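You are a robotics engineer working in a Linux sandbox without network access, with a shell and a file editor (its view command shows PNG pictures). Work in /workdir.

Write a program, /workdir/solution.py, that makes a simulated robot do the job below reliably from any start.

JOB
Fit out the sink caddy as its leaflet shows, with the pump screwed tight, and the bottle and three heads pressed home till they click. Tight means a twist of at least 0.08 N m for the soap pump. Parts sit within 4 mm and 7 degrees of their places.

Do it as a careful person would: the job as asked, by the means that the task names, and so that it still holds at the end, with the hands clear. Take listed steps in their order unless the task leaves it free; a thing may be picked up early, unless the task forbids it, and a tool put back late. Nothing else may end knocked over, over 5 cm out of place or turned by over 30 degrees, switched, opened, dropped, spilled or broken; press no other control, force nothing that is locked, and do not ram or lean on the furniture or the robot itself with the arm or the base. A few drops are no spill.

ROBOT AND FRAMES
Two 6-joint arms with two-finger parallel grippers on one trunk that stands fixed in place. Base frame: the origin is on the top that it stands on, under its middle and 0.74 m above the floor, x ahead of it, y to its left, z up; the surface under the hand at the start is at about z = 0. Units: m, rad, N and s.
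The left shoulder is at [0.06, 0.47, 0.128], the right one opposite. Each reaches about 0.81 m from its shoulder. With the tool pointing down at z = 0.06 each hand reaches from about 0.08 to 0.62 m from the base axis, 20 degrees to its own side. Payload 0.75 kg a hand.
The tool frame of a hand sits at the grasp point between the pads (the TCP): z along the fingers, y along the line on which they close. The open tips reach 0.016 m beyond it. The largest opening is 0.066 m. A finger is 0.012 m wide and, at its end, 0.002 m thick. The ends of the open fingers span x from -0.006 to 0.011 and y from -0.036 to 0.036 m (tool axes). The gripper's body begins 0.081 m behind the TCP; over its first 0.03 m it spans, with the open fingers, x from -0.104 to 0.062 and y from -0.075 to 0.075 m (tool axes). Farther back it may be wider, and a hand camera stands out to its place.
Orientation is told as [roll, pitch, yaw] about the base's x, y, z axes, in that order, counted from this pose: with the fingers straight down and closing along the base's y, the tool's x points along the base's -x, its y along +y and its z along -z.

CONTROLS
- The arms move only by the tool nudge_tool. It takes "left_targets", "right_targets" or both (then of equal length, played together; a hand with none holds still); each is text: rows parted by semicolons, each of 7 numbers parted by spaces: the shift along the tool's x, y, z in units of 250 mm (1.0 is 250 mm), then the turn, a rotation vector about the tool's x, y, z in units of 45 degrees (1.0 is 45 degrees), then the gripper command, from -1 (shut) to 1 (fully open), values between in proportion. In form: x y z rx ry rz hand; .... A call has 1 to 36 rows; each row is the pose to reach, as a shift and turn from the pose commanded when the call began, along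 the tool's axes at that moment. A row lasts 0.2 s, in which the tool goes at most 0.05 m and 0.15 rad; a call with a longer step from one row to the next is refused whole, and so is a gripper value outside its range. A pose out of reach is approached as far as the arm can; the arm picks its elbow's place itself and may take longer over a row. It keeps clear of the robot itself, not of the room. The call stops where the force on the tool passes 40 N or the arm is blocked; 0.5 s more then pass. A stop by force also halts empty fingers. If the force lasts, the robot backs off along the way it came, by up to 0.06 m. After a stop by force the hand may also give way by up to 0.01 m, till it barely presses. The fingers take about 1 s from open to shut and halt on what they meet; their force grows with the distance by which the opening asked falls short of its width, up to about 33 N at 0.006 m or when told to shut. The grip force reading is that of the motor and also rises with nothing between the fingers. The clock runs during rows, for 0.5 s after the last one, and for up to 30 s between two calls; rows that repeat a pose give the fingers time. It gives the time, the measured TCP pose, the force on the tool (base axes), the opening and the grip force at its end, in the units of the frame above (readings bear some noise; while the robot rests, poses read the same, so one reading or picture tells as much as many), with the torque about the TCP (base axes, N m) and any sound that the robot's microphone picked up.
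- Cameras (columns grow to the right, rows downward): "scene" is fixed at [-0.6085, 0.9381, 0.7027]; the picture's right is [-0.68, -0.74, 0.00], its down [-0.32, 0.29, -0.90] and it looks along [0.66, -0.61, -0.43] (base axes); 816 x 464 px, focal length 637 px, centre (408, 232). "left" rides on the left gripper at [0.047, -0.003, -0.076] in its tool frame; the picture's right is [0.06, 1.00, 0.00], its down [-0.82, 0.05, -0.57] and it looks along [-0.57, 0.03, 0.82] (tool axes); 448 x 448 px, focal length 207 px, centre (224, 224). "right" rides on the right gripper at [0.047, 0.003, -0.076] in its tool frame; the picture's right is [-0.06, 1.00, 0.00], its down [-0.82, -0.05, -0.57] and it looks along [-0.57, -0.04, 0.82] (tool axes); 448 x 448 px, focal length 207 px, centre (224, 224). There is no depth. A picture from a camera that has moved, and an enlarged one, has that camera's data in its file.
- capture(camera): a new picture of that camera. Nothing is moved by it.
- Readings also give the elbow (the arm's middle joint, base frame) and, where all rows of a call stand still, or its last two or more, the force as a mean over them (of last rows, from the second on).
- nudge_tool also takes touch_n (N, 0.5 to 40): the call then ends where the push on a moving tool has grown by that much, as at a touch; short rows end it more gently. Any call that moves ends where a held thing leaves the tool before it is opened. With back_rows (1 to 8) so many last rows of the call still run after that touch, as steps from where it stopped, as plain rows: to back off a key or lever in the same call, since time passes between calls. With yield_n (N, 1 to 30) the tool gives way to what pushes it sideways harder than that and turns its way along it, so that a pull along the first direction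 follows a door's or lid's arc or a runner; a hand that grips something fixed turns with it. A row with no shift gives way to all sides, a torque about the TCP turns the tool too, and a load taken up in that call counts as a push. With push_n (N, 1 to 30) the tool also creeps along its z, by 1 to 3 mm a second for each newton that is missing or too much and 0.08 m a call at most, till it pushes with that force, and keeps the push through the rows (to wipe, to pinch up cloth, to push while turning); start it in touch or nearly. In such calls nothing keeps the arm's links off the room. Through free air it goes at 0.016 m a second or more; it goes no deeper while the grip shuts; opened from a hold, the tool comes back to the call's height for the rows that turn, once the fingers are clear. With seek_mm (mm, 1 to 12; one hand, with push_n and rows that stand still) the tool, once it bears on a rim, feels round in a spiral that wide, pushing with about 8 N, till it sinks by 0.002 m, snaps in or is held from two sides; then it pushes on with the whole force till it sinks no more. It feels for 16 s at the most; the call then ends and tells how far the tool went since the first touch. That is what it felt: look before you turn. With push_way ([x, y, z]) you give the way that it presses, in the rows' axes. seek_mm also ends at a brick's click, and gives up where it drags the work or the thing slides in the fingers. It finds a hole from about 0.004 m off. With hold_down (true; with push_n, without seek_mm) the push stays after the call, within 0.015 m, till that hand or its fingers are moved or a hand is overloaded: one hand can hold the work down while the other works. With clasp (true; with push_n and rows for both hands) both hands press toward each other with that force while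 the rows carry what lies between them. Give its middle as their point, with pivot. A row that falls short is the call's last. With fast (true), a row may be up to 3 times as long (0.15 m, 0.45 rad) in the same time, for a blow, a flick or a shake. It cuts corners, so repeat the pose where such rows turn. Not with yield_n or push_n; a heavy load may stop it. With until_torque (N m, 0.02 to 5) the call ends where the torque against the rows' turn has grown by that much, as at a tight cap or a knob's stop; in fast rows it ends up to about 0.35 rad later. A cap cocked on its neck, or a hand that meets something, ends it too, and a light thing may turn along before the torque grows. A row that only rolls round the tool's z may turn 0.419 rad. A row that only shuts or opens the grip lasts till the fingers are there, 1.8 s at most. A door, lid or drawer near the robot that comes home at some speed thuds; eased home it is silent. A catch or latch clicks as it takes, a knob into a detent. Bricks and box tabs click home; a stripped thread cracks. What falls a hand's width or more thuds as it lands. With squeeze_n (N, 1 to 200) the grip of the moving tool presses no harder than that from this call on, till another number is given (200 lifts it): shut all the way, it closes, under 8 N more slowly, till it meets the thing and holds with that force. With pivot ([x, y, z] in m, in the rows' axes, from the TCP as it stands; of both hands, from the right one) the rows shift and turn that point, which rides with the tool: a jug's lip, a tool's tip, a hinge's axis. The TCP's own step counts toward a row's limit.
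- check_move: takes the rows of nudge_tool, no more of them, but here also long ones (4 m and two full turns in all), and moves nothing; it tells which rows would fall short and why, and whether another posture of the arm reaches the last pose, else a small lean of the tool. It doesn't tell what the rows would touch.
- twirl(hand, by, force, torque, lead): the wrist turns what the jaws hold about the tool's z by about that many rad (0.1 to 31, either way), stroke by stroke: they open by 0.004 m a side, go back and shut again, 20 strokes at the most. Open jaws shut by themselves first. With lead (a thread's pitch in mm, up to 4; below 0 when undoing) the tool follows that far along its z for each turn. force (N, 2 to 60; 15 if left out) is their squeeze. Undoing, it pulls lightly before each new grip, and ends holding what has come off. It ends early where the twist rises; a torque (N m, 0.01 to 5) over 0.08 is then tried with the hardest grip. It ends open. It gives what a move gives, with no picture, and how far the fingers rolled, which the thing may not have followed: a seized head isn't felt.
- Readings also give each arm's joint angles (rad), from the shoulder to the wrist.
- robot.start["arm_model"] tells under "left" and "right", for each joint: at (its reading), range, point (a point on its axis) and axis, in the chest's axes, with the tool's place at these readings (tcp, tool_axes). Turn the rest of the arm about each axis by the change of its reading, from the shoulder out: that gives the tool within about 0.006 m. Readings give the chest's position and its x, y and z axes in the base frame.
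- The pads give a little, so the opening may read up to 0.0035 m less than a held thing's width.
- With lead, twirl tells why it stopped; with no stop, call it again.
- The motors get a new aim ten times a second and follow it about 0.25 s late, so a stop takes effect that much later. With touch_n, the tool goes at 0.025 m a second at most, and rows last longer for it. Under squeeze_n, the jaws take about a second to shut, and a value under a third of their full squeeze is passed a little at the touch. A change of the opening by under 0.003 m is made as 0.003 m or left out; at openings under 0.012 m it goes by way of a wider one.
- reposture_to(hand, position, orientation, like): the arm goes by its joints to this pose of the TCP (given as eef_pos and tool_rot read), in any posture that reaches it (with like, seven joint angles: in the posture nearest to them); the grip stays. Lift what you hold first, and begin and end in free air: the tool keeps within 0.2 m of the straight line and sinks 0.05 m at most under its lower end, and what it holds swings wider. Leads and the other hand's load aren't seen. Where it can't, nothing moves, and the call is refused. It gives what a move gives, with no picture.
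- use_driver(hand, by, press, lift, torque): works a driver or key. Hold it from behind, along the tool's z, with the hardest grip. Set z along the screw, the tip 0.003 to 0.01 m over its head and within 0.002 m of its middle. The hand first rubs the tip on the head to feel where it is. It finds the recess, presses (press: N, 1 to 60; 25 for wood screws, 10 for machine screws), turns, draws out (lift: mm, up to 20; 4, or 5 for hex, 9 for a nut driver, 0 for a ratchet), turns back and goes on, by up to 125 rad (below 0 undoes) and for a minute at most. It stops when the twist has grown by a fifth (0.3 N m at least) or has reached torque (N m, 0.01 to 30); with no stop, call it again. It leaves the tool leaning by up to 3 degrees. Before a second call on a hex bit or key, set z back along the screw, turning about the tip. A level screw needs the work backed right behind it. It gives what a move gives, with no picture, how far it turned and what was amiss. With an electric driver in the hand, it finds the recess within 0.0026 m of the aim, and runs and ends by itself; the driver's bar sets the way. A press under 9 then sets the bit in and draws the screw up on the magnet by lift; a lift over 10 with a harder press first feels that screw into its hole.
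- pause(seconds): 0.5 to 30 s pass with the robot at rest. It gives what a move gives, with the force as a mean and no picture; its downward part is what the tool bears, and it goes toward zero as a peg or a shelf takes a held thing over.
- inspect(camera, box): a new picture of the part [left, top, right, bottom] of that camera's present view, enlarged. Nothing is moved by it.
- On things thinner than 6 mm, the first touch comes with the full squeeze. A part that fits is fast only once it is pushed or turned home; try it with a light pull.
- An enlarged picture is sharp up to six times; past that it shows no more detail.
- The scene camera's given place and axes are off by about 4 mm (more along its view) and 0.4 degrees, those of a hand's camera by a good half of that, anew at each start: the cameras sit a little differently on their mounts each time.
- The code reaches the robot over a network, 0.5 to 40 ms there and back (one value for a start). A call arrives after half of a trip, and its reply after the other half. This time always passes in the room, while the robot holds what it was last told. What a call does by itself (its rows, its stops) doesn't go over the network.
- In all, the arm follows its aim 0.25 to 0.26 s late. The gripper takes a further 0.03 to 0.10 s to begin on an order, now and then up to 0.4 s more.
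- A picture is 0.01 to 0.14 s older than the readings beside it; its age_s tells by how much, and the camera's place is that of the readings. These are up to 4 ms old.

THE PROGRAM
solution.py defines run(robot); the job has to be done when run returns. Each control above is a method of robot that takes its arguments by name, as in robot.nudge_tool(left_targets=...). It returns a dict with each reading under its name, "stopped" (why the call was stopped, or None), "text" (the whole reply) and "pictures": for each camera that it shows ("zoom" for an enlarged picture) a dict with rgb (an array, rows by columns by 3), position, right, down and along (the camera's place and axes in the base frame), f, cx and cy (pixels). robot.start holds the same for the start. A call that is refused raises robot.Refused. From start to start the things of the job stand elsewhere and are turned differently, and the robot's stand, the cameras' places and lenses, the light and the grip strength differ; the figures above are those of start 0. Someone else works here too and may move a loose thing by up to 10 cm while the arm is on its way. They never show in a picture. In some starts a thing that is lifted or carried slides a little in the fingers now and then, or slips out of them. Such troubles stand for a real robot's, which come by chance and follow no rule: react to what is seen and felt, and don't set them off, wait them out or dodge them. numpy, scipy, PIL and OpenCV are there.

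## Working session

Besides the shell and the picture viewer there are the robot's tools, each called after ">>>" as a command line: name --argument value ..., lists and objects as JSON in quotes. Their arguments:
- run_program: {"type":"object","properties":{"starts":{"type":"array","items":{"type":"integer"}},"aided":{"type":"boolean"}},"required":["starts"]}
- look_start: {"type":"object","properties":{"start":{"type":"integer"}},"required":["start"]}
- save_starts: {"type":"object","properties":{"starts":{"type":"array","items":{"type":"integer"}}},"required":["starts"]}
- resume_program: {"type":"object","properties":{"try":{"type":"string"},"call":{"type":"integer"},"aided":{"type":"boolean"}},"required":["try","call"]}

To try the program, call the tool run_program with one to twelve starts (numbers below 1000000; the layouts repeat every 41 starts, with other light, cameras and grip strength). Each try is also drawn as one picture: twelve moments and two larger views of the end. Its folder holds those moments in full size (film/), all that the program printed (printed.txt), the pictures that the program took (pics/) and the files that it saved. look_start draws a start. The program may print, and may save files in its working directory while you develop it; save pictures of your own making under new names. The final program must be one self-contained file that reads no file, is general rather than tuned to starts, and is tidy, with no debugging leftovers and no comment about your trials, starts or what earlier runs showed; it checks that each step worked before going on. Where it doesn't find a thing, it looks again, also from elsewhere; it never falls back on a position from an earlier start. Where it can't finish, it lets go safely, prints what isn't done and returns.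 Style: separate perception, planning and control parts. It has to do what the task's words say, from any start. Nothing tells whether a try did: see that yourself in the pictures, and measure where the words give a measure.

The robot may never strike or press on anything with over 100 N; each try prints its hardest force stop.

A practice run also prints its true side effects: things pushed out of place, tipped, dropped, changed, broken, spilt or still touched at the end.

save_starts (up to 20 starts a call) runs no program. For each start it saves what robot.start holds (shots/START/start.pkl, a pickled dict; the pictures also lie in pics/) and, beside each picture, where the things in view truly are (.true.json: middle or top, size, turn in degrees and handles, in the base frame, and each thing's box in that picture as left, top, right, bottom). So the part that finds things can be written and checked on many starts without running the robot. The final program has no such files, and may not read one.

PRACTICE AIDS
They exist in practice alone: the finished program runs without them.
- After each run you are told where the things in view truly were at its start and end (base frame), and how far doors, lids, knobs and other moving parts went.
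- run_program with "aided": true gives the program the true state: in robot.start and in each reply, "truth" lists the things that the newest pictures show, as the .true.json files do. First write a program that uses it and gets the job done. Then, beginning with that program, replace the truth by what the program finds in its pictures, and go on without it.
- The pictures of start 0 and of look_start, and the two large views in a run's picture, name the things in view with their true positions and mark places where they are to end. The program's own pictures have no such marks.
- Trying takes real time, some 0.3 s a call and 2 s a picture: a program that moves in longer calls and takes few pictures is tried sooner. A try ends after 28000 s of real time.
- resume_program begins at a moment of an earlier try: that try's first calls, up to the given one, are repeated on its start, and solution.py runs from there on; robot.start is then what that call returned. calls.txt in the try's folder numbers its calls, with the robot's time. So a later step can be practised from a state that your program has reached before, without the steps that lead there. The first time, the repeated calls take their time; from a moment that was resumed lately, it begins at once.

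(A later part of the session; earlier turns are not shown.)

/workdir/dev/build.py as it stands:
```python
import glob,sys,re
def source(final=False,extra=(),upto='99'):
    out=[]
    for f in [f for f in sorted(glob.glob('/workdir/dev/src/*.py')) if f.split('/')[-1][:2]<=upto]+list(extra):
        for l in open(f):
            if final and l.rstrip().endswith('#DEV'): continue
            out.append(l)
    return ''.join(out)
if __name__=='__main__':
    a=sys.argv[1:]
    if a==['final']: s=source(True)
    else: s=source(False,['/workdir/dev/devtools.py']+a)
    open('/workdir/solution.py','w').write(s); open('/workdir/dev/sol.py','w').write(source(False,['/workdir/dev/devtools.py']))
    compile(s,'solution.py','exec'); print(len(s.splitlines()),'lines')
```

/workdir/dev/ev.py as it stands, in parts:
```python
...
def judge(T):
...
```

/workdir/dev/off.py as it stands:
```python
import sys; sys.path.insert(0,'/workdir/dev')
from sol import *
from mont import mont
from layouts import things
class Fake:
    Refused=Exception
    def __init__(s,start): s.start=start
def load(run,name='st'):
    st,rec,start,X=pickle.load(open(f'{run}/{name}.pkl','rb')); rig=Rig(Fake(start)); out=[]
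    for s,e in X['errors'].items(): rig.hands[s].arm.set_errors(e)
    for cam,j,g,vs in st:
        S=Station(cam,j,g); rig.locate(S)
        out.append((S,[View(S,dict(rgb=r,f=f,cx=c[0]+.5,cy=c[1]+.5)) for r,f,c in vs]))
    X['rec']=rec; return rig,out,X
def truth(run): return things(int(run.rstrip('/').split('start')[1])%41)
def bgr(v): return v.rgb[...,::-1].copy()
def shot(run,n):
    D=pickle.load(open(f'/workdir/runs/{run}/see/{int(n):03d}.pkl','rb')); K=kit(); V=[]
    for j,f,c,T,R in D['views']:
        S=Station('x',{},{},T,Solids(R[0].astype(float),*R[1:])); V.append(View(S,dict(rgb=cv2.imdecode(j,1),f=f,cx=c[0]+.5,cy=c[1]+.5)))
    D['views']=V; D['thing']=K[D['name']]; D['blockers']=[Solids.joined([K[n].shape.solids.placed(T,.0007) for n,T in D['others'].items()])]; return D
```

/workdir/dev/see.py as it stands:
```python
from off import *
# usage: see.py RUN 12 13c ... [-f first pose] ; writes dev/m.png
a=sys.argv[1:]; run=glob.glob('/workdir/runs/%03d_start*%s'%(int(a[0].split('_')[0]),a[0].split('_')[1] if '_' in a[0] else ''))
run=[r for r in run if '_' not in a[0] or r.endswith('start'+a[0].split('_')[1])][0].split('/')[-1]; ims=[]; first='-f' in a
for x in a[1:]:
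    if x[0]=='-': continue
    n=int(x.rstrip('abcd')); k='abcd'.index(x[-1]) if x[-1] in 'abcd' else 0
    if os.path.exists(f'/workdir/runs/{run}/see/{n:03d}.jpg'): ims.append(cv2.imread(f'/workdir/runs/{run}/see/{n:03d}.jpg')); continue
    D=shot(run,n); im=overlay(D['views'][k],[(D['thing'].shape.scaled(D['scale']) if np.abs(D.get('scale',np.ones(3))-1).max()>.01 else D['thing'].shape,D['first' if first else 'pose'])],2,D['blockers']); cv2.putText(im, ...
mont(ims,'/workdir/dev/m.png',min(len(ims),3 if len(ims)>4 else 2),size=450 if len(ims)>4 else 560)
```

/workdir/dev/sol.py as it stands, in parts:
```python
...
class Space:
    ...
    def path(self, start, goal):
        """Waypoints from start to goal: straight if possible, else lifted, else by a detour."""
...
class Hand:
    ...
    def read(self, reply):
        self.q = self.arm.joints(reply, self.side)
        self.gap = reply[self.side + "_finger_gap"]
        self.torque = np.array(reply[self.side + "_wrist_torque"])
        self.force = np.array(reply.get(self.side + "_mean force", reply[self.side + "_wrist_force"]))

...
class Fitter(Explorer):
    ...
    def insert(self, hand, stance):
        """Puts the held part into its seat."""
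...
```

```bash
cd /workdir; cat dev/ev.py
```

```text
import sys,glob,pickle,re,numpy as np
WANT={'caddy divider':[(-39.5,38),(-4.5,38)],'washing-up pad':[(-57,53),(-22,53),(13,53)],'dish soap bottle':[(-113,58)],'soap pump':[(-113,83)],'pump head':[(-99.5,133.3)],
'dish brush handle':[(62,63.5)],'cup brush handle':[(118,73.5)],'dish brush head':[(62,126.7)],'cup brush head':[(118,155)]}
def judge(T):
    c=next(t for t in T if t['name']=='sink caddy'); a=np.radians(c['yaw']); R=np.array([[np.cos(a),np.sin(a),0],[-np.sin(a),np.cos(a),0],[0,0,1]]); out=[]
    for n,W in WANT.items():
        G=sorted([((R@(np.array(t['centre'])-[*c['centre'][:2],0]))*1e3,t) for t in T if t['name']==n],key=lambda x:x[0][0])
        if len(G)!=len(W): out.append((n,99,0,0,None)); continue
        for (p,t),(x,z) in zip(G,W):
            per={'caddy divider':180,'washing-up pad':180,'dish soap bottle':90,'pump head':360}.get(n); yaw=(t['yaw']-c['yaw']+per/2)%per-per/2 if per else 0
            d=p-[x,0,z]; out.append((n,np.linalg.norm(d),yaw,min(t['tilt'],180-t['tilt']),d.round(1)))
    return out
if __name__=='__main__':
  for run in sorted(glob.glob('/workdir/runs/%03d_start*'%int(sys.argv[1])),key=lambda r:int(r.split('start')[1])):
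    L=open(run+'/log.txt').read(); print('==',run.split('/')[-1],(re.findall('END.*',L) or ['running'])[0])
    try: print('  ',open(run+'/printed.txt').read().strip().replace('\n',' | ')[:600])
    except Exception: pass
    try: TT=pickle.load(open(run+'/truths.pkl','rb'))
    except Exception: continue
    if not TT: continue
    T=max((t for n,t in TT[-40:][::-1]),key=len); J=judge(T)
    print('   worst %.1f mm %.0f deg;'%(max(j[1] for j in J),max(np.hypot(j[2],j[3]) for j in J)),[(j[0],j[4],j[2],j[3]) for j in J if j[1]>3 or np.hypot(j[2],j[3])>4])
```

```bash
cd /workdir; cat > dev/t92.py <<'EOF'
import sys,glob,pickle,numpy as np
sys.path.insert(0,'/workdir/dev')
from ev import judge
import collections
E=collections.defaultdict(list)
for r in sys.argv[1:]:
  for run in glob.glob('/workdir/runs/%03d_start*'%int(r)):
    try: TT=pickle.load(open(run+'/truths.pkl','rb'))
    except Exception: continue
    if not TT or 'All parts' not in open(run+'/printed.txt').read(): continue
    T=max((t for n,t in TT[-40:][::-1]),key=len)
    for j in judge(T):
        if j[1]<50: E[j[0]].append((j[1],np.hypot(j[2],j[3]),*j[4]))
for n,v in E.items():
    v=np.array(v); print(n,len(v),'mm',np.sort(v[:,0])[::-1][:12].round(1),'med',np.median(v[:,0]).round(1),'deg',np.sort(v[:,1])[::-1][:8].round(0),'mean',v[:,2:].mean(0).round(1),'sd',v[:,2:].std(0).round(1))
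EOF
python3 dev/t92.py 76 78 81 88; grep -h "misfit" runs/088*/log.txt | tail -0; for r in runs/088_start253 runs/088_start300 runs/088_start1052 runs/088_start301; do grep "misfit" $r/log.txt | tail -3; grep "review.*pad" $r/log.txt; done
```

```text
caddy divider 60 mm [1.8 1.7 1.5 1.4 1.3 1.2 1.2 1.1 1.1 1.1 1.1 1.1] med 0.7 deg [2. 1. 0. 0. 0. 0. 0. 0.] mean [-0.2 -0.2  0. ] sd [0.5 0.7 0. ]
washing-up pad 90 mm [3.  3.  2.9 2.8 2.8 2.8 2.7 2.5 2.5 2.5 2.3 2.2] med 1.4 deg [5. 4. 4. 3. 3. 3. 3. 3.] mean [ 0.6 -0.2  0. ] sd [1.2 0.9 0. ]
dish soap bottle 30 mm [1.5 1.3 1.1 1.1 1.1 1.  1.  1.  1.  1.  1.  1. ] med 1.0 deg [2. 1. 1. 1. 1. 1. 1. 1.] mean [-0.2 -0.2  0. ] sd [0.4 0.7 0. ]
soap pump 30 mm [1.5 1.3 1.1 1.1 1.1 1.  1.  1.  1.  1.  1.  1. ] med 1.0 deg [0. 0. 0. 0. 0. 0. 0. 0.] mean [-0.2 -0.2  0. ] sd [0.4 0.7 0. ]
pump head 30 mm [4.8 1.6 1.5 1.4 1.4 1.4 1.2 1.1 1.  0.9 0.9 0.8] med 0.8 deg [16.  1.  1.  1.  1.  1.  1.  1.] mean [-0.1 -0.4 -0.2] sd [0.5 1.  0.3]
dish brush handle 30 mm [1.7 1.6 1.6 1.4 1.3 1.2 1.1 1.1 1.1 1.1 1.1 1.1] med 1.0 deg [0. 0. 0. 0. 0. 0. 0. 0.] mean [-0.1  0.1  0.5] sd [0.6 0.6 0. ]
cup brush handle 30 mm [2.  1.8 1.8 1.6 1.5 1.5 1.4 1.4 1.2 1.2 1.2 1.2] med 1.1 deg [0. 0. 0. 0. 0. 0. 0. 0.] mean [-0.2  0.   0.5] sd [0.7 0.8 0. ]
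dish brush head 30 mm [1.6 1.6 1.4 1.2 1.1 1.  1.  1.  1.  1.  1.  1. ] med 0.8 deg [1. 1. 1. 1. 0. 0. 0. 0.] mean [-0.   0.1  0.3] sd [0.6 0.5 0. ]
cup brush head 30 mm [2.  1.8 1.5 1.5 1.4 1.4 1.4 1.4 1.4 1.4 1.3 1.3] med 1.1 deg [2. 1. 1. 1. 1. 1. 1. 1.] mean [-0.2  0.1  0.1] sd [0.8 0.7 0.3]
   misfit [-0.01  0.06  1.49]
   misfit [-0.15  0.53  3.04]
   misfit [-0.65  2.8   1.93]
   review blue pad 0.83 [-0.85 -1.58 -1.62]
   review yellow pad 0.92 [-1.3  -1.23  0.48]
   review red pad 0.82 [-2.37  2.44  0.18]
   misfit [-0.44  1.5   2.53]
   misfit [0.16 1.76 0.53]
   misfit [-0.9   0.71  3.13]
   review blue pad 0.95 [-0.64 -3.36 -0.76]
   review yellow pad 0.88 [-0.55  1.17 -0.47]
   review red pad 0.84 [ 0.39 -3.97  0.5 ]
   misfit [-0.34  2.64  1.36]
   misfit [0.7  0.68 1.06]
   misfit [-1.23  0.48  2.77]
   review blue pad 0.79 [-0.98  0.43 -0.26]
   review yellow pad 0.87 [ 1.14 -0.52 -1.32]
   review red pad 0.92 [2.89 3.21 0.45]
   misfit [0.12 0.9  1.2 ]
   misfit [0.41 2.07 1.91]
   misfit [0.22 0.73 3.74]
   review blue pad 0.84 [ 1.14 -3.23 -0.29]
   review yellow pad 0.86 [ 2.25  1.46 -0.31]
   review red pad 0.79 [ 1.01  0.21 -2.09]
```

```bash
cd /workdir; python3 dev/build.py dev/x7.py
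```

```text
3379 lines
```

>>> run_program --starts '[1,5,9,14,18,24,33,39]' --aided true

```text
start 1: the program ran to its end; ended at 3572 s after 2781 calls; force stops 1, the hardest at 40 N; side effects: none; picture: runs/091_start1/film.png
truly, at the start (base frame, m): sink caddy middle [0.327, -0.105, 0.021], turned -89.0 degrees; caddy divider middle [0.471, 0.219, 0.032], turned -95.0 degrees; caddy divider middle [0.468, 0.174, 0.032], turned -95.0 degrees; washing-up pad middle [0.428, 0.373, 0.013], turned -164.0 degrees; washing-up pad middle [0.446, -0.073, 0.013], turned 173.0 degrees; washing-up pad middle [0.192, -0.111, 0.013], turned 19.0 degrees; dish brush handle middle [0.402, -0.373, 0.054], turned -76.0 degrees; cup brush handle middle [0.325, -0.367, 0.064], turned -99.0 degrees; dish soap bottle middle [0.186, 0.15, 0.027], turned -161.0 degrees; soap pump middle [0.159, 0.03, 0.017], turned -18.0 degrees; pump head middle [0.27, -0.304, 0.011], turned -127.0 degrees; dish brush head middle [0.556, -0.462, 0.022], turned 88.0 degrees; cup brush head middle [0.391, -0.429, 0.02], turned -6.0 degrees; packing block middle [0.468, 0.174, 0.034], turned -95.0 degrees; caddy leaflet middle [0.619, -0.136, 0.133], turned -89.0 degrees
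truly, at the end (base frame, m): sink caddy middle [0.324, -0.088, 0.021], turned -90.0 degrees; caddy divider middle [0.324, -0.083, 0.038], turned -90.0 degrees; caddy divider middle [0.324, -0.048, 0.038], turned -90.0 degrees; washing-up pad middle [0.323, -0.032, 0.053], turned -90.0 degrees; washing-up pad middle [0.324, -0.066, 0.053], turned 90.0 degrees; washing-up pad middle [0.323, -0.102, 0.053], turned 91.0 degrees; dish brush handle middle [0.325, -0.15, 0.064], turned -157.0 degrees; cup brush handle middle [0.325, -0.206, 0.074], turned -92.0 degrees; dish soap bottle middle [0.324, 0.025, 0.058], turned 180.0 degrees; soap pump middle [0.324, 0.025, 0.083], turned -42.0 degrees; pump head middle [0.324, 0.012, 0.133], turned -90.0 degrees; dish brush head middle [0.325, -0.15, 0.127], turned 21.0 degrees; cup brush head middle [0.326, -0.206, 0.155], turned -136.0 degrees
Trying again: dropped on purpose.
Trying again: dropped on purpose.
Trying again: no way was found to bring the second divider to its place.
Trying again: there is no free way for the arm.
Trying again: dropped on purpose.
Trying again: stopped in row 1 (left hand): the force on the tool passed its limit at 40 N (the readings are from after the stop); the commanded pose is now the measured one.
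Trying again: the pump in the hand is not where it was expected.
Trying again: dropped on purpose.
Trying again: dropped on purpose.
Trying again: the dish handle is not where it was expected.
Trying again: dropped on purpose.
Trying again: dropped on purpose.
Trying again: the dish head is not where it was expected.
Trying again: dropped on purpose.
Trying again: dropped on purpose.
Trying again: the blue pad in the hand is not where it was expected.
Trying again: the blue pad does not sit right yet.
Trying again: dropped on purpose.
Trying again: the red pad does not sit right yet.
All parts are fitted.
thud snap pop snap pop snap pop, snap snap thud snap snap

start 5: the program ran to its end; ended at 3986 s after 3161 calls; force stops 1, the hardest at 40 N; side effects: caddy dish head on the floor; picture: runs/091_start5/film.png
truly, at the start (base frame, m): sink caddy middle [0.383, -0.07, 0.021], turned -107.0 degrees; caddy divider middle [0.513, 0.296, 0.032], turned -108.0 degrees; caddy divider middle [0.499, 0.253, 0.032], turned -108.0 degrees; washing-up pad middle [0.152, 0.304, 0.013], turned -154.0 degrees; washing-up pad middle [0.375, 0.348, 0.013], turned 61.0 degrees; washing-up pad middle [0.203, -0.105, 0.013], turned -113.0 degrees; dish brush handle middle [0.297, -0.332, 0.054], turned -91.0 degrees; cup brush handle middle [0.34, -0.352, 0.064], turned -89.0 degrees; dish soap bottle middle [0.109, 0.093, 0.027], turned -122.0 degrees; soap pump middle [0.448, 0.174, 0.017], turned -13.0 degrees; pump head middle [0.13, -0.234, 0.011], turned -101.0 degrees; dish brush head middle [0.347, -0.493, 0.022], turned -145.0 degrees; cup brush head middle [0.233, -0.318, 0.02], turned -89.0 degrees; packing block middle [0.499, 0.253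, 0.034], turned -108.0 degrees; caddy leaflet middle [0.617, -0.126, 0.133], turned -88.0 degrees
truly, at the end (base frame, m): sink caddy middle [0.38, -0.068, 0.021], turned -108.0 degrees; caddy divider middle [0.381, -0.063, 0.038], turned -108.0 degrees; caddy divider middle [0.391, -0.03, 0.038], turned 72.0 degrees; washing-up pad middle [0.397, -0.014, 0.053], turned -109.0 degrees; washing-up pad middle [0.388, -0.045, 0.053], turned 72.0 degrees; washing-up pad middle [0.376, -0.082, 0.053], turned -107.0 degrees; dish brush handle middle [0.361, -0.127, 0.064], turned -149.0 degrees; cup brush handle middle [0.344, -0.18, 0.074], turned -147.0 degrees; dish soap bottle middle [0.414, 0.039, 0.058], turned 162.0 degrees; soap pump middle [0.414, 0.039, 0.083], turned 52.0 degrees; pump head middle [0.41, 0.027, 0.133], turned -108.0 degrees; cup brush head middle [0.344, -0.181, 0.155], turned 83.0 degrees; packing block middle [0.499, 0.254, 0.034], turned -107.0 degrees
Trying again: dropped on purpose.
Trying again: the fingers met something on their way in.
Trying again: the pump is not where it was expected.
Trying again: the pump is not where it was expected.
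Trying again: stopped in row 7 (left hand): the force on the tool passed its limit at 40 N (the readings are from after the stop); the commanded pose is now the measured one.
Trying again: the pump has slipped out of the fingers.
Trying again: dropped on purpose.
Trying again: dropped on purpose.
Trying again: dropped on purpose.
Trying again: the dish head has slipped out of the fingers.
Trying again: the dish head was not found.
Trying again: the dish head was not found.
Trying again: the dish head was not found.
Trying again: the dish head was not found.
Trying again: the dish head was not found.
Trying again: the dish head was not found.
FAILED the dish head could not be fitted
Trying again: dropped on purpose.
Trying again: dropped on purpose.
Trying again: stopped in row 1 (left hand): the held thing left the tool; the commanded pose is now the measured one.
Trying again: the yellow pad does not sit right yet.
All parts are fitted.
snap thud pop snap thud pop, snap snap thud thud thud, thud, thud snap

start 9: the program ran to its end; ended at 2653 s after 2026 calls; force stops 0; side effects: none; picture: runs/091_start9/film.png
truly, at the start (base frame, m): sink caddy middle [0.301, 0.01, 0.021], turned -91.0 degrees; caddy divider middle [0.404, 0.336, 0.032], turned -93.0 degrees; caddy divider middle [0.402, 0.291, 0.032], turned -93.0 degrees; washing-up pad middle [0.228, 0.384, 0.013], turned -62.0 degrees; washing-up pad middle [0.078, 0.197, 0.013], turned -23.0 degrees; washing-up pad middle [0.405, -0.014, 0.013], turned 85.0 degrees; dish brush handle middle [0.341, -0.257, 0.054], turned -100.0 degrees; cup brush handle middle [0.262, -0.284, 0.064], turned -53.0 degrees; dish soap bottle middle [0.143, 0.074, 0.027], turned -9.0 degrees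; soap pump middle [0.406, 0.137, 0.017], turned -102.0 degrees; pump head middle [0.38, -0.179, 0.011], turned -18.0 degrees; dish brush head middle [0.409, -0.314, 0.022], turned -25.0 degrees; cup brush head middle [0.157, -0.082, 0.02], turned -23.0 degrees; caddy leaflet middle [0.552, -0.099, 0.133], turned -91.0 degrees; packing block middle [0.402, 0.291, 0.034], turned -93.0 degrees
truly, at the end (base frame, m): sink caddy middle [0.301, 0.01, 0.021], turned -91.0 degrees; caddy divider middle [0.369, 0.067, 0.024], turned -1.0 degrees; caddy divider middle [0.302, 0.05, 0.038], turned -91.0 degrees; washing-up pad middle [0.303, 0.067, 0.053], turned 89.0 degrees; washing-up pad middle [0.302, 0.033, 0.053], turned 89.0 degrees; washing-up pad middle [0.3, -0.004, 0.053], turned -94.0 degrees; dish brush handle middle [0.301, -0.052, 0.064], turned -124.0 degrees; cup brush handle middle [0.299, -0.107, 0.074], turned -40.0 degrees; dish soap bottle middle [0.304, 0.123, 0.058], turned -92.0 degrees; soap pump middle [0.304, 0.123, 0.083], turned 91.0 degrees; pump head middle [0.303, 0.11, 0.133], turned -92.0 degrees; dish brush head middle [0.301, -0.052, 0.127], turned 47.0 degrees; cup brush head middle [0.299, -0.107, 0.155], turned -153.0 degrees; packing block middle [0.401, 0.291, 0.034], turned -93.0 degrees
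Trying again: dropped on purpose.
Trying again: no way was found to bring the first divider to its place.
Trying again: dropped on purpose.
Trying again: stopped in row 9 (left hand): the force on the tool changed by as much as was asked; the commanded pose now lies on the row's line, as far along as the tool got.
Trying again: stopped in row 7 (left hand): the force on the tool changed by as much as was asked; the commanded pose now lies on the row's line, as far along as the tool got.
Trying again: stopped in row 7 (left hand): the force on the tool changed by as much as was asked; the commanded pose now lies on the row's line, as far along as the tool got.
Trying again: stopped in row 8 (left hand): the force on the tool changed by as much as was asked; the commanded pose now lies on the row's line, as far along as the tool got.
Trying again: stopped in row 8 (left hand): the force on the tool changed by as much as was asked; the commanded pose now lies on the row's line, as far along as the tool got.
Trying again: stopped in row 9 (left hand): the force on the tool changed by as much as was asked; the commanded pose now lies on the row's line, as far along as the tool got.
Trying again: stopped in row 5 (left hand): the force on the tool changed by as much as was asked; the commanded pose now lies on the row's line, as far along as the tool got.
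FAILED the second divider could not be fitted
Trying again: dropped on purpose.
Trying again: dropped on purpose.
Trying again: dropped on purpose.
Trying again: dropped on purpose.
All parts are fitted.
thud snap pop snap snap snap thud snap

start 14: the program ran to its end; ended at 4125 s after 3298 calls; force stops 0; side effects: caddy dish head on the floor; picture: runs/091_start14/film.png
truly, at the start (base frame, m): sink caddy middle [0.404, 0.05, 0.021], turned -77.0 degrees; caddy divider middle [0.442, 0.361, 0.032], turned -92.0 degrees; caddy divider middle [0.44, 0.316, 0.032], turned -92.0 degrees; washing-up pad middle [0.436, 0.458, 0.013], turned 85.0 degrees; washing-up pad middle [0.278, 0.318, 0.013], turned 46.0 degrees; washing-up pad middle [0.116, 0.162, 0.013], turned 79.0 degrees; dish brush handle middle [0.433, -0.162, 0.054], turned -109.0 degrees; cup brush handle middle [0.474, -0.238, 0.064], turned -52.0 degrees; dish soap bottle middle [0.165, 0.036, 0.027], turned 112.0 degrees; soap pump middle [0.287, 0.083, 0.017], turned -97.0 degrees; pump head middle [0.314, -0.311, 0.011], turned 81.0 degrees; dish brush head middle [0.349, -0.177, 0.022], turned 115.0 degrees; cup brush head middle [0.41, -0.354, 0.02], turned 56.0 degrees; packing block middle [0.44, 0.316, 0.034], turned -92.0 degrees; caddy leaflet middle [0.601, 0.009, 0.133], turned -92.0 degrees
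truly, at the end (base frame, m): sink caddy middle [0.404, 0.051, 0.021], turned -77.0 degrees; caddy divider middle [0.403, 0.056, 0.038], turned -77.0 degrees; caddy divider middle [0.394, 0.09, 0.038], turned -77.0 degrees; washing-up pad middle [0.39, 0.107, 0.053], turned 104.0 degrees; washing-up pad middle [0.398, 0.072, 0.053], turned 105.0 degrees; washing-up pad middle [0.408, 0.037, 0.053], turned 104.0 degrees; dish brush handle middle [0.418, -0.01, 0.064], turned -102.0 degrees; cup brush handle middle [0.431, -0.065, 0.074], turned -36.0 degrees; dish soap bottle middle [0.377, 0.161, 0.058], turned -167.0 degrees; soap pump middle [0.377, 0.161, 0.083], turned -171.0 degrees; pump head middle [0.381, 0.147, 0.133], turned -77.0 degrees; cup brush head middle [0.431, -0.065, 0.155], turned 8.0 degrees; packing block middle [0.44, 0.316, 0.034], turned -92.0 degrees
Trying again: dropped on purpose.
Trying again: dropped on purpose.
Trying again: dropped on purpose.
Trying again: dropped on purpose.
Trying again: the pump head is not where it was expected.
Trying again: dropped on purpose.
Trying again: the dish head was not found.
Trying again: the dish head was not found.
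Trying again: the dish head was not found.
Trying again: the dish head was not found.
Trying again: the dish head was not found.
Trying again: the dish head was not found.
Trying again: the dish head was not found.
FAILED the dish head could not be fitted
Trying again: dropped on purpose.
Trying again: dropped on purpose.
Trying again: no way was found to bring the blue pad to its place.
Trying again: no way was found to bring the blue pad to its place.
Trying again: dropped on purpose.
Trying again: the yellow pad in the hand is not where it was expected.
All parts are fitted.
snap snap, pop snap thud, thud thud thud snap

start 18: the program ran to its end; ended at 2157 s after 1627 calls; force stops 0; side effects: none; picture: runs/091_start18/film.png
truly, at the start (base frame, m): sink caddy middle [0.335, -0.086, 0.021], turned -91.0 degrees; caddy divider middle [0.458, 0.261, 0.032], turned -95.0 degrees; caddy divider middle [0.454, 0.216, 0.032], turned -95.0 degrees; washing-up pad middle [0.398, 0.403, 0.013], turned 2.0 degrees; washing-up pad middle [0.185, 0.246, 0.013], turned -119.0 degrees; washing-up pad middle [0.327, 0.293, 0.013], turned 151.0 degrees; dish brush handle middle [0.308, -0.311, 0.054], turned -74.0 degrees; cup brush handle middle [0.364, -0.434, 0.064], turned -68.0 degrees; dish soap bottle middle [0.457, 0.068, 0.027], turned 76.0 degrees; soap pump middle [0.215, 0.128, 0.017], turned -20.0 degrees; pump head middle [0.238, -0.021, 0.011], turned 60.0 degrees; dish brush head middle [0.445, -0.191, 0.022], turned -152.0 degrees; cup brush head middle [0.357, -0.506, 0.02], turned -60.0 degrees; packing block middle [0.454, 0.216, 0.034], turned -95.0 degrees; caddy leaflet middle [0.619, -0.062, 0.133], turned -90.0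 degrees
truly, at the end (base frame, m): sink caddy middle [0.333, -0.084, 0.021], turned -91.0 degrees; caddy divider middle [0.333, -0.08, 0.038], turned -91.0 degrees; caddy divider middle [0.333, -0.045, 0.038], turned -91.0 degrees; washing-up pad middle [0.333, -0.027, 0.053], turned 89.0 degrees; washing-up pad middle [0.334, -0.062, 0.053], turned 90.0 degrees; washing-up pad middle [0.334, -0.1, 0.053], turned -91.0 degrees; dish brush handle middle [0.333, -0.146, 0.064], turned -124.0 degrees; cup brush handle middle [0.333, -0.203, 0.074], turned -36.0 degrees; dish soap bottle middle [0.335, 0.028, 0.058], turned 89.0 degrees; soap pump middle [0.335, 0.028, 0.083], turned 146.0 degrees; pump head middle [0.335, 0.014, 0.134], turned -91.0 degrees; dish brush head middle [0.333, -0.146, 0.127], turned -15.0 degrees; cup brush head middle [0.333, -0.203, 0.155], turned 168.0 degrees; packing block middle [0.454, 0.217, 0.034], turned -94.0 degrees
Trying again: dropped on purpose.
Trying again: dropped on purpose.
Trying again: dropped on purpose.
Trying again: stopped in row 6 (right hand): the held thing left the tool; the commanded pose is now the measured one.
Trying again: dropped on purpose.
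Trying again: dropped on purpose.
Trying again: dropped on purpose.
All parts are fitted.
thud snap pop snap snap snap snap

start 24: the program ran to its end; ended at 2851 s after 2248 calls; force stops 0; side effects: none; picture: runs/091_start24/film.png
truly, at the start (base frame, m): sink caddy middle [0.418, -0.086, 0.021], turned 98.0 degrees; caddy divider middle [0.42, 0.238, 0.032], turned -86.0 degrees; caddy divider middle [0.423, 0.193, 0.032], turned -86.0 degrees; washing-up pad middle [0.279, 0.074, 0.013], turned 105.0 degrees; washing-up pad middle [0.184, 0.173, 0.013], turned 35.0 degrees; washing-up pad middle [0.383, 0.355, 0.013], turned -21.0 degrees; dish brush handle middle [0.443, -0.358, 0.054], turned -59.0 degrees; cup brush handle middle [0.489, -0.435, 0.064], turned -60.0 degrees; dish soap bottle middle [0.125, -0.219, 0.027], turned -47.0 degrees; soap pump middle [0.523, 0.316, 0.017], turned -45.0 degrees; pump head middle [0.272, -0.07, 0.011], turned 22.0 degrees; dish brush head middle [0.246, -0.434, 0.022], turned -73.0 degrees; cup brush head middle [0.278, -0.233, 0.02], turned -42.0 degrees; packing block middle [0.423, 0.193, 0.034], turned -86.0 degrees; caddy leaflet middle [0.609, -0.074, 0.133], turned -91.0 degrees
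truly, at the end (base frame, m): sink caddy middle [0.417, -0.086, 0.021], turned 98.0 degrees; caddy divider middle [0.418, -0.091, 0.038], turned 98.0 degrees; caddy divider middle [0.422, -0.126, 0.038], turned 98.0 degrees; washing-up pad middle [0.425, -0.142, 0.053], turned -81.0 degrees; washing-up pad middle [0.42, -0.106, 0.053], turned 98.0 degrees; washing-up pad middle [0.417, -0.074, 0.053], turned 96.0 degrees; dish brush handle middle [0.473, -0.072, 0.013], turned 8.0 degrees; cup brush handle middle [0.402, 0.031, 0.074], turned -46.0 degrees; dish soap bottle middle [0.433, -0.198, 0.058], turned -82.0 degrees; soap pump middle [0.433, -0.198, 0.083], turned 7.0 degrees; pump head middle [0.431, -0.184, 0.133], turned 98.0 degrees; dish brush head middle [0.246, -0.434, 0.022], turned -73.0 degrees; cup brush head middle [0.402, 0.031, 0.156], turned 99.0 degrees; packing block middle [0.423, 0.19, 0.034], turned -85.0 degrees
Trying again: dropped on purpose.
Trying again: dropped on purpose.
Trying again: dropped on purpose.
Trying again: dropped on purpose.
Trying again: the dish handle can be neither taken nor pushed.
Trying again: the dish handle can be neither taken nor pushed.
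Trying again: the dish handle can be neither taken nor pushed.
Trying again: the dish handle can be neither taken nor pushed.
Trying again: the dish handle can be neither taken nor pushed.
Trying again: the dish handle can be neither taken nor pushed.
Trying again: the dish handle can be neither taken nor pushed.
FAILED the dish handle could not be fitted
Trying again: dropped on purpose.
Trying again: dropped on purpose.
Trying again: dropped on purpose.
Trying again: dropped on purpose.
Trying again: the yellow pad is not where it was expected.
Trying again: dropped on purpose.
All parts are fitted.
snap thud pop snap snap thud thud snap

start 33: the program ran to its end; ended at 3045 s after 2299 calls; force stops 0; side effects: none; picture: runs/091_start33/film.png
truly, at the start (base frame, m): sink caddy middle [0.341, -0.079, 0.021], turned -98.0 degrees; caddy divider middle [0.298, 0.216, 0.032], turned -83.0 degrees; caddy divider middle [0.303, 0.172, 0.032], turned -83.0 degrees; washing-up pad middle [0.338, 0.304, 0.013], turned 5.0 degrees; washing-up pad middle [0.082, 0.3, 0.013], turned -18.0 degrees; washing-up pad middle [0.177, 0.104, 0.013], turned 114.0 degrees; dish brush handle middle [0.386, -0.268, 0.054], turned -81.0 degrees; cup brush handle middle [0.406, -0.428, 0.064], turned -114.0 degrees; dish soap bottle middle [0.152, -0.09, 0.027], turned -16.0 degrees; soap pump middle [0.233, 0.341, 0.017], turned 73.0 degrees; pump head middle [0.201, -0.275, 0.011], turned 20.0 degrees; dish brush head middle [0.22, -0.216, 0.022], turned 2.0 degrees; cup brush head middle [0.28, -0.372, 0.02], turned 148.0 degrees; packing block middle [0.303, 0.172, 0.034], turned -83.0 degrees; caddy leaflet middle [0.543, -0.17, 0.133], turned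 -89.0 degrees
truly, at the end (base frame, m): sink caddy middle [0.34, -0.079, 0.021], turned -98.0 degrees; caddy divider middle [0.34, -0.074, 0.038], turned 82.0 degrees; caddy divider middle [0.345, -0.039, 0.038], turned -98.0 degrees; washing-up pad middle [0.347, -0.022, 0.053], turned 82.0 degrees; washing-up pad middle [0.344, -0.058, 0.053], turned -99.0 degrees; washing-up pad middle [0.338, -0.09, 0.053], turned 80.0 degrees; dish brush handle middle [0.333, -0.14, 0.064], turned 162.0 degrees; cup brush handle middle [0.324, -0.196, 0.074], turned -19.0 degrees; dish soap bottle middle [0.357, 0.033, 0.058], turned -100.0 degrees; soap pump middle [0.357, 0.033, 0.083], turned 81.0 degrees; pump head middle [0.209, -0.04, 0.011], turned -19.0 degrees; dish brush head middle [0.333, -0.14, 0.127], turned -3.0 degrees; cup brush head middle [0.325, -0.196, 0.156], turned -100.0 degrees; packing block middle [0.303, 0.172, 0.034], turned -83.0 degrees; caddy leaflet middle [0.543, -0.17, 0.133], turned -89.0 degrees
Trying again: dropped on purpose.
Trying again: the bottle is not where it was expected.
Trying again: dropped on purpose.
Trying again: the pump head does not go in.
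Trying again: a pose is out of the arm's reach.
Trying again: the pump head does not go in.
Trying again: the pump head does not go in.
Trying again: the pump head does not go in.
Trying again: the pump head does not go in.
Trying again: the pump head does not go in.
FAILED the pump head could not be fitted
Trying again: dropped on purpose.
Trying again: the dish handle does not go in.
Trying again: dropped on purpose.
Trying again: the cup handle in the hand is not where it was expected.
Trying again: dropped on purpose.
Trying again: dropped on purpose.
Trying again: dropped on purpose.
Trying again: the red pad does not sit right yet.
All parts are fitted.
snap pop snap thud snap snap

start 39: the program ran to its end; ended at 2342 s after 1725 calls; force stops 0; side effects: none; picture: runs/091_start39/film.png
truly, at the start (base frame, m): sink caddy middle [0.24, 0.094, 0.021], turned 84.0 degrees; caddy divider middle [0.485, 0.394, 0.032], turned -126.0 degrees; caddy divider middle [0.458, 0.358, 0.032], turned -126.0 degrees; washing-up pad middle [0.322, 0.426, 0.013], turned -91.0 degrees; washing-up pad middle [0.206, 0.312, 0.013], turned -162.0 degrees; washing-up pad middle [0.037, 0.294, 0.013], turned 91.0 degrees; dish brush handle middle [0.288, -0.218, 0.054], turned -96.0 degrees; cup brush handle middle [0.48, -0.231, 0.064], turned -113.0 degrees; dish soap bottle middle [0.046, 0.156, 0.027], turned 120.0 degrees; soap pump middle [0.392, 0.081, 0.017], turned 144.0 degrees; pump head middle [0.349, 0.188, 0.011], turned 75.0 degrees; dish brush head middle [0.239, -0.316, 0.022], turned -118.0 degrees; cup brush head middle [0.279, -0.126, 0.02], turned -72.0 degrees; caddy leaflet middle [0.572, 0.039, 0.133], turned -89.0 degrees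; packing block middle [0.458, 0.358, 0.034], turned -126.0 degrees
truly, at the end (base frame, m): sink caddy middle [0.24, 0.094, 0.021], turned 83.0 degrees; caddy divider middle [0.239, 0.089, 0.038], turned -97.0 degrees; caddy divider middle [0.235, 0.054, 0.038], turned -97.0 degrees; washing-up pad middle [0.235, 0.037, 0.053], turned -93.0 degrees; washing-up pad middle [0.238, 0.073, 0.053], turned 82.0 degrees; washing-up pad middle [0.243, 0.106, 0.053], turned -93.0 degrees; dish brush handle middle [0.247, 0.155, 0.064], turned 26.0 degrees; cup brush handle middle [0.253, 0.211, 0.074], turned -23.0 degrees; dish soap bottle middle [0.227, -0.018, 0.058], turned 83.0 degrees; soap pump middle [0.227, -0.018, 0.083], turned 83.0 degrees; pump head middle [0.228, -0.005, 0.134], turned 84.0 degrees; dish brush head middle [0.247, 0.155, 0.127], turned -92.0 degrees; cup brush head middle [0.253, 0.211, 0.155], turned 177.0 degrees; packing block middle [0.457, 0.358, 0.034], turned -127.0 degrees
Trying again: dropped on purpose.
Trying again: dropped on purpose.
Trying again: the bottle is not where it was expected.
Trying again: dropped on purpose.
Trying again: dropped on purpose.
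Trying again: dropped on purpose.
Trying again: dropped on purpose.
Trying again: dropped on purpose.
All parts are fitted.
thud snap pop snap pop snap snap snap thud snap
```

```bash
cd /workdir; grep -v "candidate\|confirm\|call \|   at \|bear" runs/091_start33/log.txt | awk '/DROP pump head/{f=1} f{print; n++} n>48{exit}' | cut -c1-150
```

```text
DROP pump head [322.15 -73.54 178.01]
TROUBLE 555 dropped on purpose 
   seek pump head [  64.44 -264.42   10.09]
CHECKPOINT pump head 619 t 859.0 cpu 67
   route pump head seat 3.72
   pick right lean 42 up 0.0 cost 1.71 [  58.48 -254.38   19.01]
  [58] pump head sup 0.63 seen 224 moved [-1.   3.2  0. ] mm [ 0.   0.  -4.2] deg
  [59] pump head sup 0.55 seen 214 moved [-0.7  0.   0. ] mm [ 0.  0. -1.] deg
   eased in [-0.23  0.14 -0.34] [-0.2  0.7  0.9]
   grasp gap 0.0515
  [60] pump head in the hand sup 0.61 seen 180 moved [-0.2 -1.   3.3] mm [2.4 2.3 2.2] deg
CHECKPOINT picked 631 t 882.4 cpu 75
   route pump head seat 2.02
   seat right lean 47 up 0.0 cost 1.72 [344.71  21.82 143.73]
  [61] pump head in the hand sup 0.68 seen 180 moved [-0.2  0.1  0.2] mm [-2.  -0.2 -0.2] deg
  [62] caddy sup 0.97 seen 1566 moved [ 0.1 -0.3 -0. ] mm [-0.   0.  -0.1] deg
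  [63] caddy sup 0.97 seen 1928 moved [ 0.4 -0.3 -0.4] mm [-0.1  0.2 -0.1] deg
  [64] pump sup 0.95 seen 936 moved [0.9 0.1 0.6] mm [ 0.  -0.6  0.6] deg
  [65] pump head sup 0.60 seen 442 moved [ 0.8 -0.1 -0.2] mm [-0.1 -0.5 -0.1] deg
TROUBLE 705 the pump head does not go in 
CHECKPOINT pump head 705 t 985.6 cpu 82
   route pump head seat 2.73
   seat right lean 47 up 0.0 cost 1.73 [345.36  21.63 144.24]
  [66] pump head in the hand sup 0.64 seen 210 moved [-2.6  1.4 -1.1] mm [-3.1 -3.1  0.6] deg
   swung [  2.42 -21.57  -4.69]
  [67] caddy sup 0.94 seen 1573 moved [-0.2 -0.  -0. ] mm [-0.   0.   0.1] deg
  [68] caddy sup 0.95 seen 1893 moved [ 0.5 -0.4 -0.5] mm [-0.1  0.2 -0.1] deg
  [69] pump sup 0.95 seen 934 moved [ 0.7 -0.1  0. ] mm [ 0.1 -0.1  1.3] deg
  [70] pump head sup 0.74 seen 444 moved [ 0.  -0.2  0.1] mm [-0.8 -3.  -0.3] deg
   swung [ -6.19 -46.46  -2.25]
TROUBLE 712 a pose is out of the arm's reach 
CHECKPOINT pump head 774 t 1057.3 cpu 92
   route pump head table 2.34
   table right lean 20 up 0.0 cost 0.32 [104.6   29.46  24.62]
  [71] pump head in the hand sup 0.96 seen 140 moved [-0.   0.2  0. ] mm [ 2.7 -0.8 -0.6] deg
   set down [-0.8 -3.9 10.1]
  [72] pump head sup 0.92 seen 146 moved [ 2.7 -5.3 -0. ] mm [ 0.   0.  -2.1] deg
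   route pump head seat 0.82
   pick left lean 15 up 0.0 cost 0.73 [110.1   42.65  19.8 ]
  [73] pump head sup 0.77 seen 228 moved [-2.  -0.5  0. ] mm [-0.  -0.  -5.7] deg
  [74] pump head sup 0.80 seen 228 moved [-0.5 -0.6  0. ] mm [-0.  -0.   0.9] deg
   eased in [-0.71 -0.25  0.13] [-0.9  5.   2.3]
   grasp gap 0.0245
  [75] pump head in the hand sup 0.85 seen 136 moved [-0.  0.  0.] mm [-0.   0.3 -0. ] deg
   swung [12.98 -0.47 48.16]
CHECKPOINT picked 800 t 1096.9 cpu 97
   route pump head seat 0.1
   seat left lean 14 up 0.0 cost 0.1 [354.37  33.19 141.06]
  [76] pump head in the hand sup 0.91 seen 134 moved [-0. -0.  0.] mm [ 0.2  0.4 -0. ] deg
```

```bash
cd /workdir; grep -v "candidate\|confirm\|call " runs/091_start33/log.txt | awk '/\[76\] pump head/{f=1} f{print; n++} n>60{exit}' | cut -c1-130 | grep -v "at 4.0\|at 0.0" | head -50; rm -f dev/m.png; python3 dev/see.py 91_33 58 60 65 73 75 80
```

```text
  [76] pump head in the hand sup 0.91 seen 134 moved [-0. -0.  0.] mm [ 0.2  0.4 -0. ] deg
  [77] caddy sup 0.97 seen 1679 moved [ 0.2  0.4 -0. ] mm [ 0. -0. -0.] deg
  [78] caddy sup 0.97 seen 1935 moved [ 0.1 -0.1 -0.4] mm [-0.1 -0.2 -0. ] deg
  [79] pump sup 0.91 seen 848 moved [-0.2 -1.  -0.5] mm [-0.3  0.4  0.3] deg
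  [80] pump head sup 0.79 seen 404 moved [ 0.5 -0.1 -0.6] mm [ 0.1 -0.1 -0.2] deg
   at -3.0 [-0.27 -1.16 12.87] [-1.1  1.2 11.6]
   bear 2.5 [ 3.11  2.24 13.01] [-0.3  0.6  2.7] 0.0245
   at -3.0 [ 0.18 -1.38 12.94] [-0.3  0.9 11.5]
   bear 2.5 [ 1.91  0.7  12.72] [ 1.9 -2.5  5.6] 0.0245
   at -3.0 [-0.03 -2.01 12.92] [ 1.7 -3.4  3.4]
   bear 2.5 [ 3.08  2.46 12.83] [ 1.1 -1.7  4.2] 0.0245
   at -3.0 [ 0.18 -0.48 12.86] [-0.4  0.8  8.6]
   bear 2.5 [-1.27  0.58 13.05] [-0.8 -0.9  1.1] 0.0245
   at -3.0 [ 1.82 -1.36 12.83] [-0.8 -0.5  8.9]
   bear 2.5 [-0.27  0.94 12.94] [ 2.6 -4.   7.4] 0.0245
   at -3.0 [-0.43 -0.55 12.77] [-0.9 -0.3  9.4]
   bear 2.5 [-0.65  1.3  12.85] [ 0.9 -2.9  5.9] 0.0242
   at -3.0 [-0.09 -2.29 12.96] [ 2.2 -2.4  3.9]
   bear 2.5 [-0.63  1.72 12.67] [ 1.7 -3.   5.8] 0.0242
   at -3.0 [ 0.57  0.92 13.02] [-0.4 -0.6  6.2]
   bear 2.5 [-0.27  1.5  12.87] [ 2.3 -2.5  4.7] 0.0242
TROUBLE 863 the pump head does not go in 
CHECKPOINT pump head 863 t 1181.0 cpu 99
   route pump head seat 0.78
   seat left lean 14 up 0.0 cost 0.08 [354.78  32.91 140.6 ]
  [81] pump head in the hand sup 0.95 seen 128 moved [ 0.5 -0.2 -0.5] mm [ 0.2 -0.  -0. ] deg
  [82] caddy sup 0.96 seen 1669 moved [-0.  0. -0.] mm [-0.  -0.   0.1] deg
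  [83] caddy sup 0.97 seen 1917 moved [ 0.1  0.  -0.1] mm [-0.1 -0.2 -0. ] deg
  [84] pump sup 0.93 seen 828 moved [ 0.2 -0.1  0.3] mm [-0.1 -0.1 -0.9] deg
  [85] pump head sup 0.81 seen 398 moved [ 0.4 -0.2 -0.5] mm [ 0.1 -0.2 -0.3] deg
   at -3.0 [ 0.43 -1.03 12.69] [-1.6  0.5  6. ]
   bear 2.5 [-0.38  1.34 12.49] [ 2.6 -4.8  7.2] 0.0242
   at -3.0 [ 0.64 -0.41 12.75] [ 3.5 -4.4  4. ]
   bear 2.5 [-0.12  1.59 12.49] [ 2.4 -2.6  2.8] 0.0242
   at -3.0 [ 0.21 -1.51 12.48] [-1.7  1.8  4. ]
   bear 2.5 [-0.33  1.24 12.68] [ 2.1 -3.8  7.2] 0.0242
   at -3.0 [ 1.7   0.65 12.46] [ 2.9 -4.4  4.4]
```

View /workdir/dev/m.png

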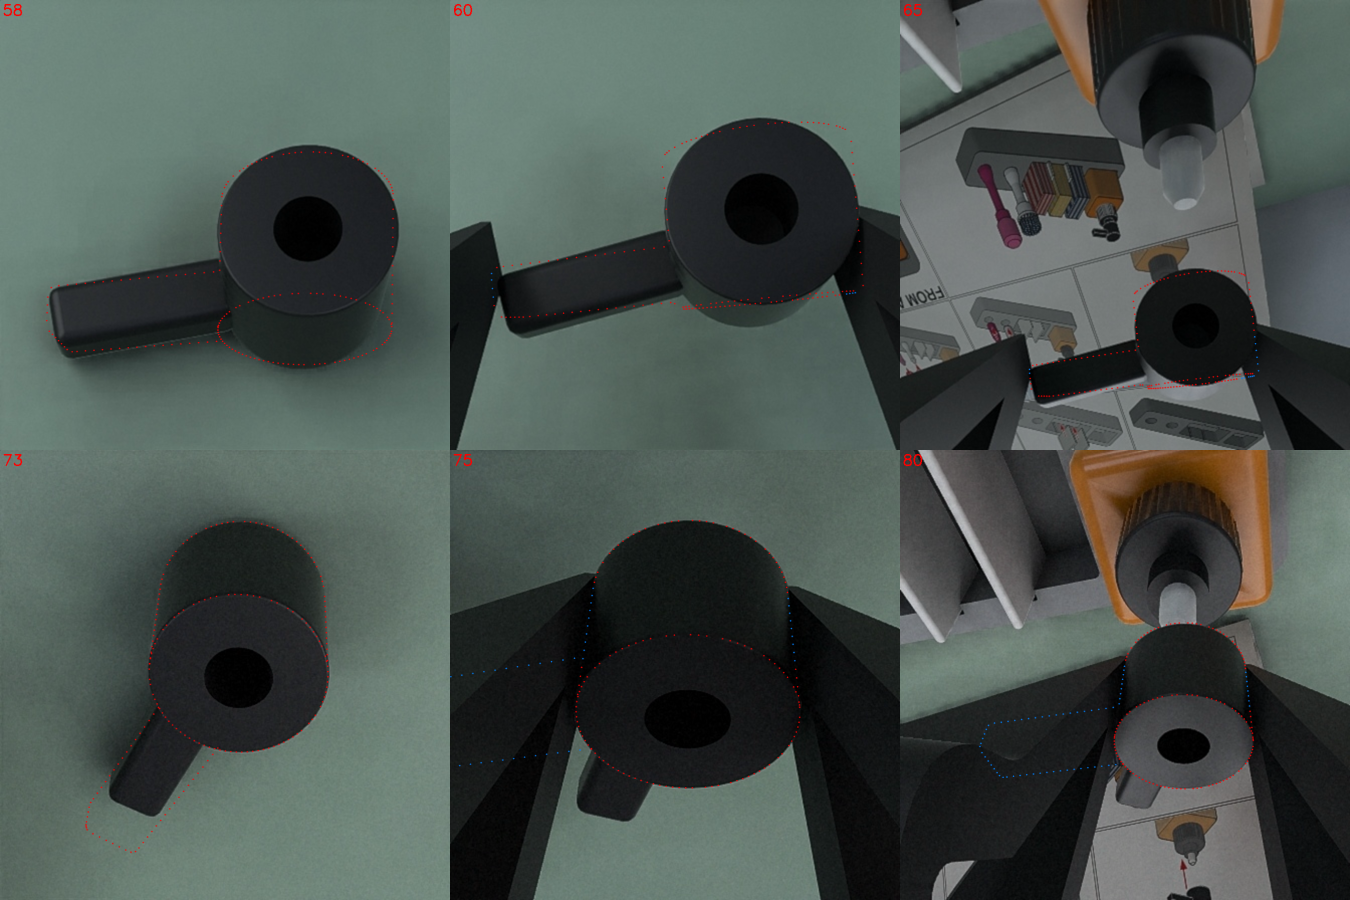

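```bash
cd /workdir; sed -n 105,198p dev/src/30_vision.py; sed -n 37,45p dev/src/10_shapes.py
```

```text
@dataclass(eq=False)
class Guess:
    """A shape's pose while it is being fitted. prior tells how sure the first pose is, for
    shifts of the pivot (own frame) and turns about it. Fitting fills in the rest."""
    shape: Shape
    pose: np.ndarray
    prior: np.ndarray
    pivot: np.ndarray = None
    support: float = 0.0
    seen: float = 0.0

    def __post_init__(self):
        self.pivot = self.shape.centre if self.pivot is None else np.asarray(self.pivot, float)
        self.first = self.frame  #DEV

    @property
    def frame(self):
        return self.pose @ shift(*self.pivot)


class Match:
    """The smooth or the bristly edges of one guess in one view, each with the picture's edges near it."""

    def __init__(self, guess, view, blockers, reach, bristly):
        self.guess, self.view = guess, view
        self.spacing = max(2 * MM, 3 * view.pixel_size(guess.frame[:3, 3]), guess.shape.radius / 45)
        points, ways = guess.shape.outline(guess.pose, view.eye, self.spacing)
        seen = view.shows(apply(guess.pose, points), blockers) & ((points[:, 2] > guess.shape.bristles) == bristly)
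        self.points, ways = points[seen], ways[seen]
        if len(self.points):
            self.pixels, depth = view.project(apply(guess.pose, self.points))
            ahead = view.project(apply(guess.pose, self.points + 1e-4 * ways))[0]
            self.normals = unit(ahead - self.pixels)[:, ::-1] * [-1, 1]
            self.scale = depth / view.focal
            self.offsets, self.merits = edges_near(view, self.pixels, self.normals, reach / self.scale,
                                                   bristly * MM / np.median(self.scale))

    def pull(self, width):
        """Per sample: the miss (m), how well it is matched, its standard deviation, the point
        and the direction in which moving the point changes the miss."""
        camera = self.view.station.pose
        points = apply(self.guess.pose, self.points)
        pixels = self.view.project(points)[0]
        misses = (self.offsets - np.sum((pixels - self.pixels) * self.normals, 1)[:, None]) \
            * self.scale[:, None]
        noise = np.hypot(0.45 * self.scale, 0.25 * MM)
        weights = self.merits * np.exp(-0.5 * (misses / np.maximum(width, 1.2 * noise)[:, None]) ** 2)
        total = weights.sum(1)
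        depthwise = -np.sum(self.normals * (pixels - self.view.centre), 1) / self.view.focal
        return (np.sum(weights * misses, 1) / (total + 1e-9), total / (total + 0.12),
                np.maximum(noise, width), points, np.c_[self.normals, depthwise] @ camera[:3, :3].T)


def fit(guesses, views, reaches, blockers=(), loose=None):
    """Moves the guesses, and the stations in loose (station: prior), till the edges agree.
    Each of the reaches is one round with edges sought that far. Returns, per loose station,
    the information that the pictures gave about it."""
    loose = loose or {}
    for g in guesses: g.views = views  #DEV
    slots = {item: slice(6 * i, 6 * i + 6) for i, item in enumerate([*guesses, *loose])}
    priors = {**{g: g.prior for g in guesses}, **loose}
    frame = lambda item: item.pose if item in loose else item.frame
    origins = {item: frame(item) for item in slots}
    for reach in reaches:
        solids = {g: g.shape.solids.placed(g.pose, 0.7 * MM) for g in guesses}
        matches = [Match(g, view, [*blockers, *(solids[o] for o in guesses if o is not g)], reach, bristly)
                   for g in guesses for view in views for bristly in {False, g.shape.bristles < np.inf}]
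        matches = [m for m in matches if len(m.points)]
        for width in reach * np.array([0.5, 0.4, 0.3, 0.25, 0.2]):
            evidence, push = np.zeros((6 * len(slots),) * 2), np.zeros(6 * len(slots))
            for match in matches:
                miss, matched, noise, points, ways = match.pull(width)
                J = np.zeros((len(miss), len(push)))
                for item, sign in ((match.guess, 1), (match.view.station, -1)):
                    if item in slots:
                        J[:, slots[item]] = sign * np.c_[ways, np.cross(points - frame(item)[:3, 3], ways)]
                weighted = J.T * (0.3 * matched / noise ** 2)
                evidence += weighted @ J
                push += weighted @ miss
            total = evidence.copy()
            for item, slot in slots.items():
                total[slot, slot] += priors[item]
                push[slot] -= priors[item] @ twist_between(origins[item], frame(item))
            step = np.linalg.solve(total, push)
            for item, slot in slots.items():
                moved = nudged(frame(item), step[slot])
                item.pose = moved if item in loose else moved @ shift(*-item.pivot)
    for g in guesses:
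        marks = [(m.pull(0.5 * MM)[1], m.spacing) for m in matches if m.guess is g]
        g.seen = sum(len(a) * spacing for a, spacing in marks)
        g.support = sum(np.sum(a > 0.5) * spacing for a, spacing in marks) / max(g.seen, 1e-9)
    return {station: evidence[slots[station], slots[station]] for station in loose}
PUMP = Shape([loft((0, 1), (3, 3), (62, 3)), loft((62, 17), (82, 17)), loft((82, 8), (92, 8)),
              loft((92, 4.6), (101, 4.6), (104, 2.5))])
PUMP_HEAD = Shape([loft((0, 12.9), (20.7, 12.9)), rounded(12, 19.5, 15, 4.9, 1.2, 1.2, at=shift(24.8))])
DISH_HANDLE, CUP_HANDLE = handle(107), handle(127)
DISH_HEAD = Shape([loft((0, 15.1), (20.6, 15.1)), loft((20.6, 20.7), (25.6, 20.7)),
                   loft((25.6, 18.2), (42.1, 20.4), (42.7, 20.24), (43.14, 19.8), (43.3, 19.2))], bristles=26 * MM)
CUP_HEAD = Shape([loft((0, 15), (17, 15)), loft((17, 17), (20.5, 20), (54, 20), (60, 14))])
PAD = Shape([rounded(-12.4, 12.4, 42.3, 27.6, 6.5, 6, at=shift(z=42.5) @ spin(1, np.pi / 2))])
```

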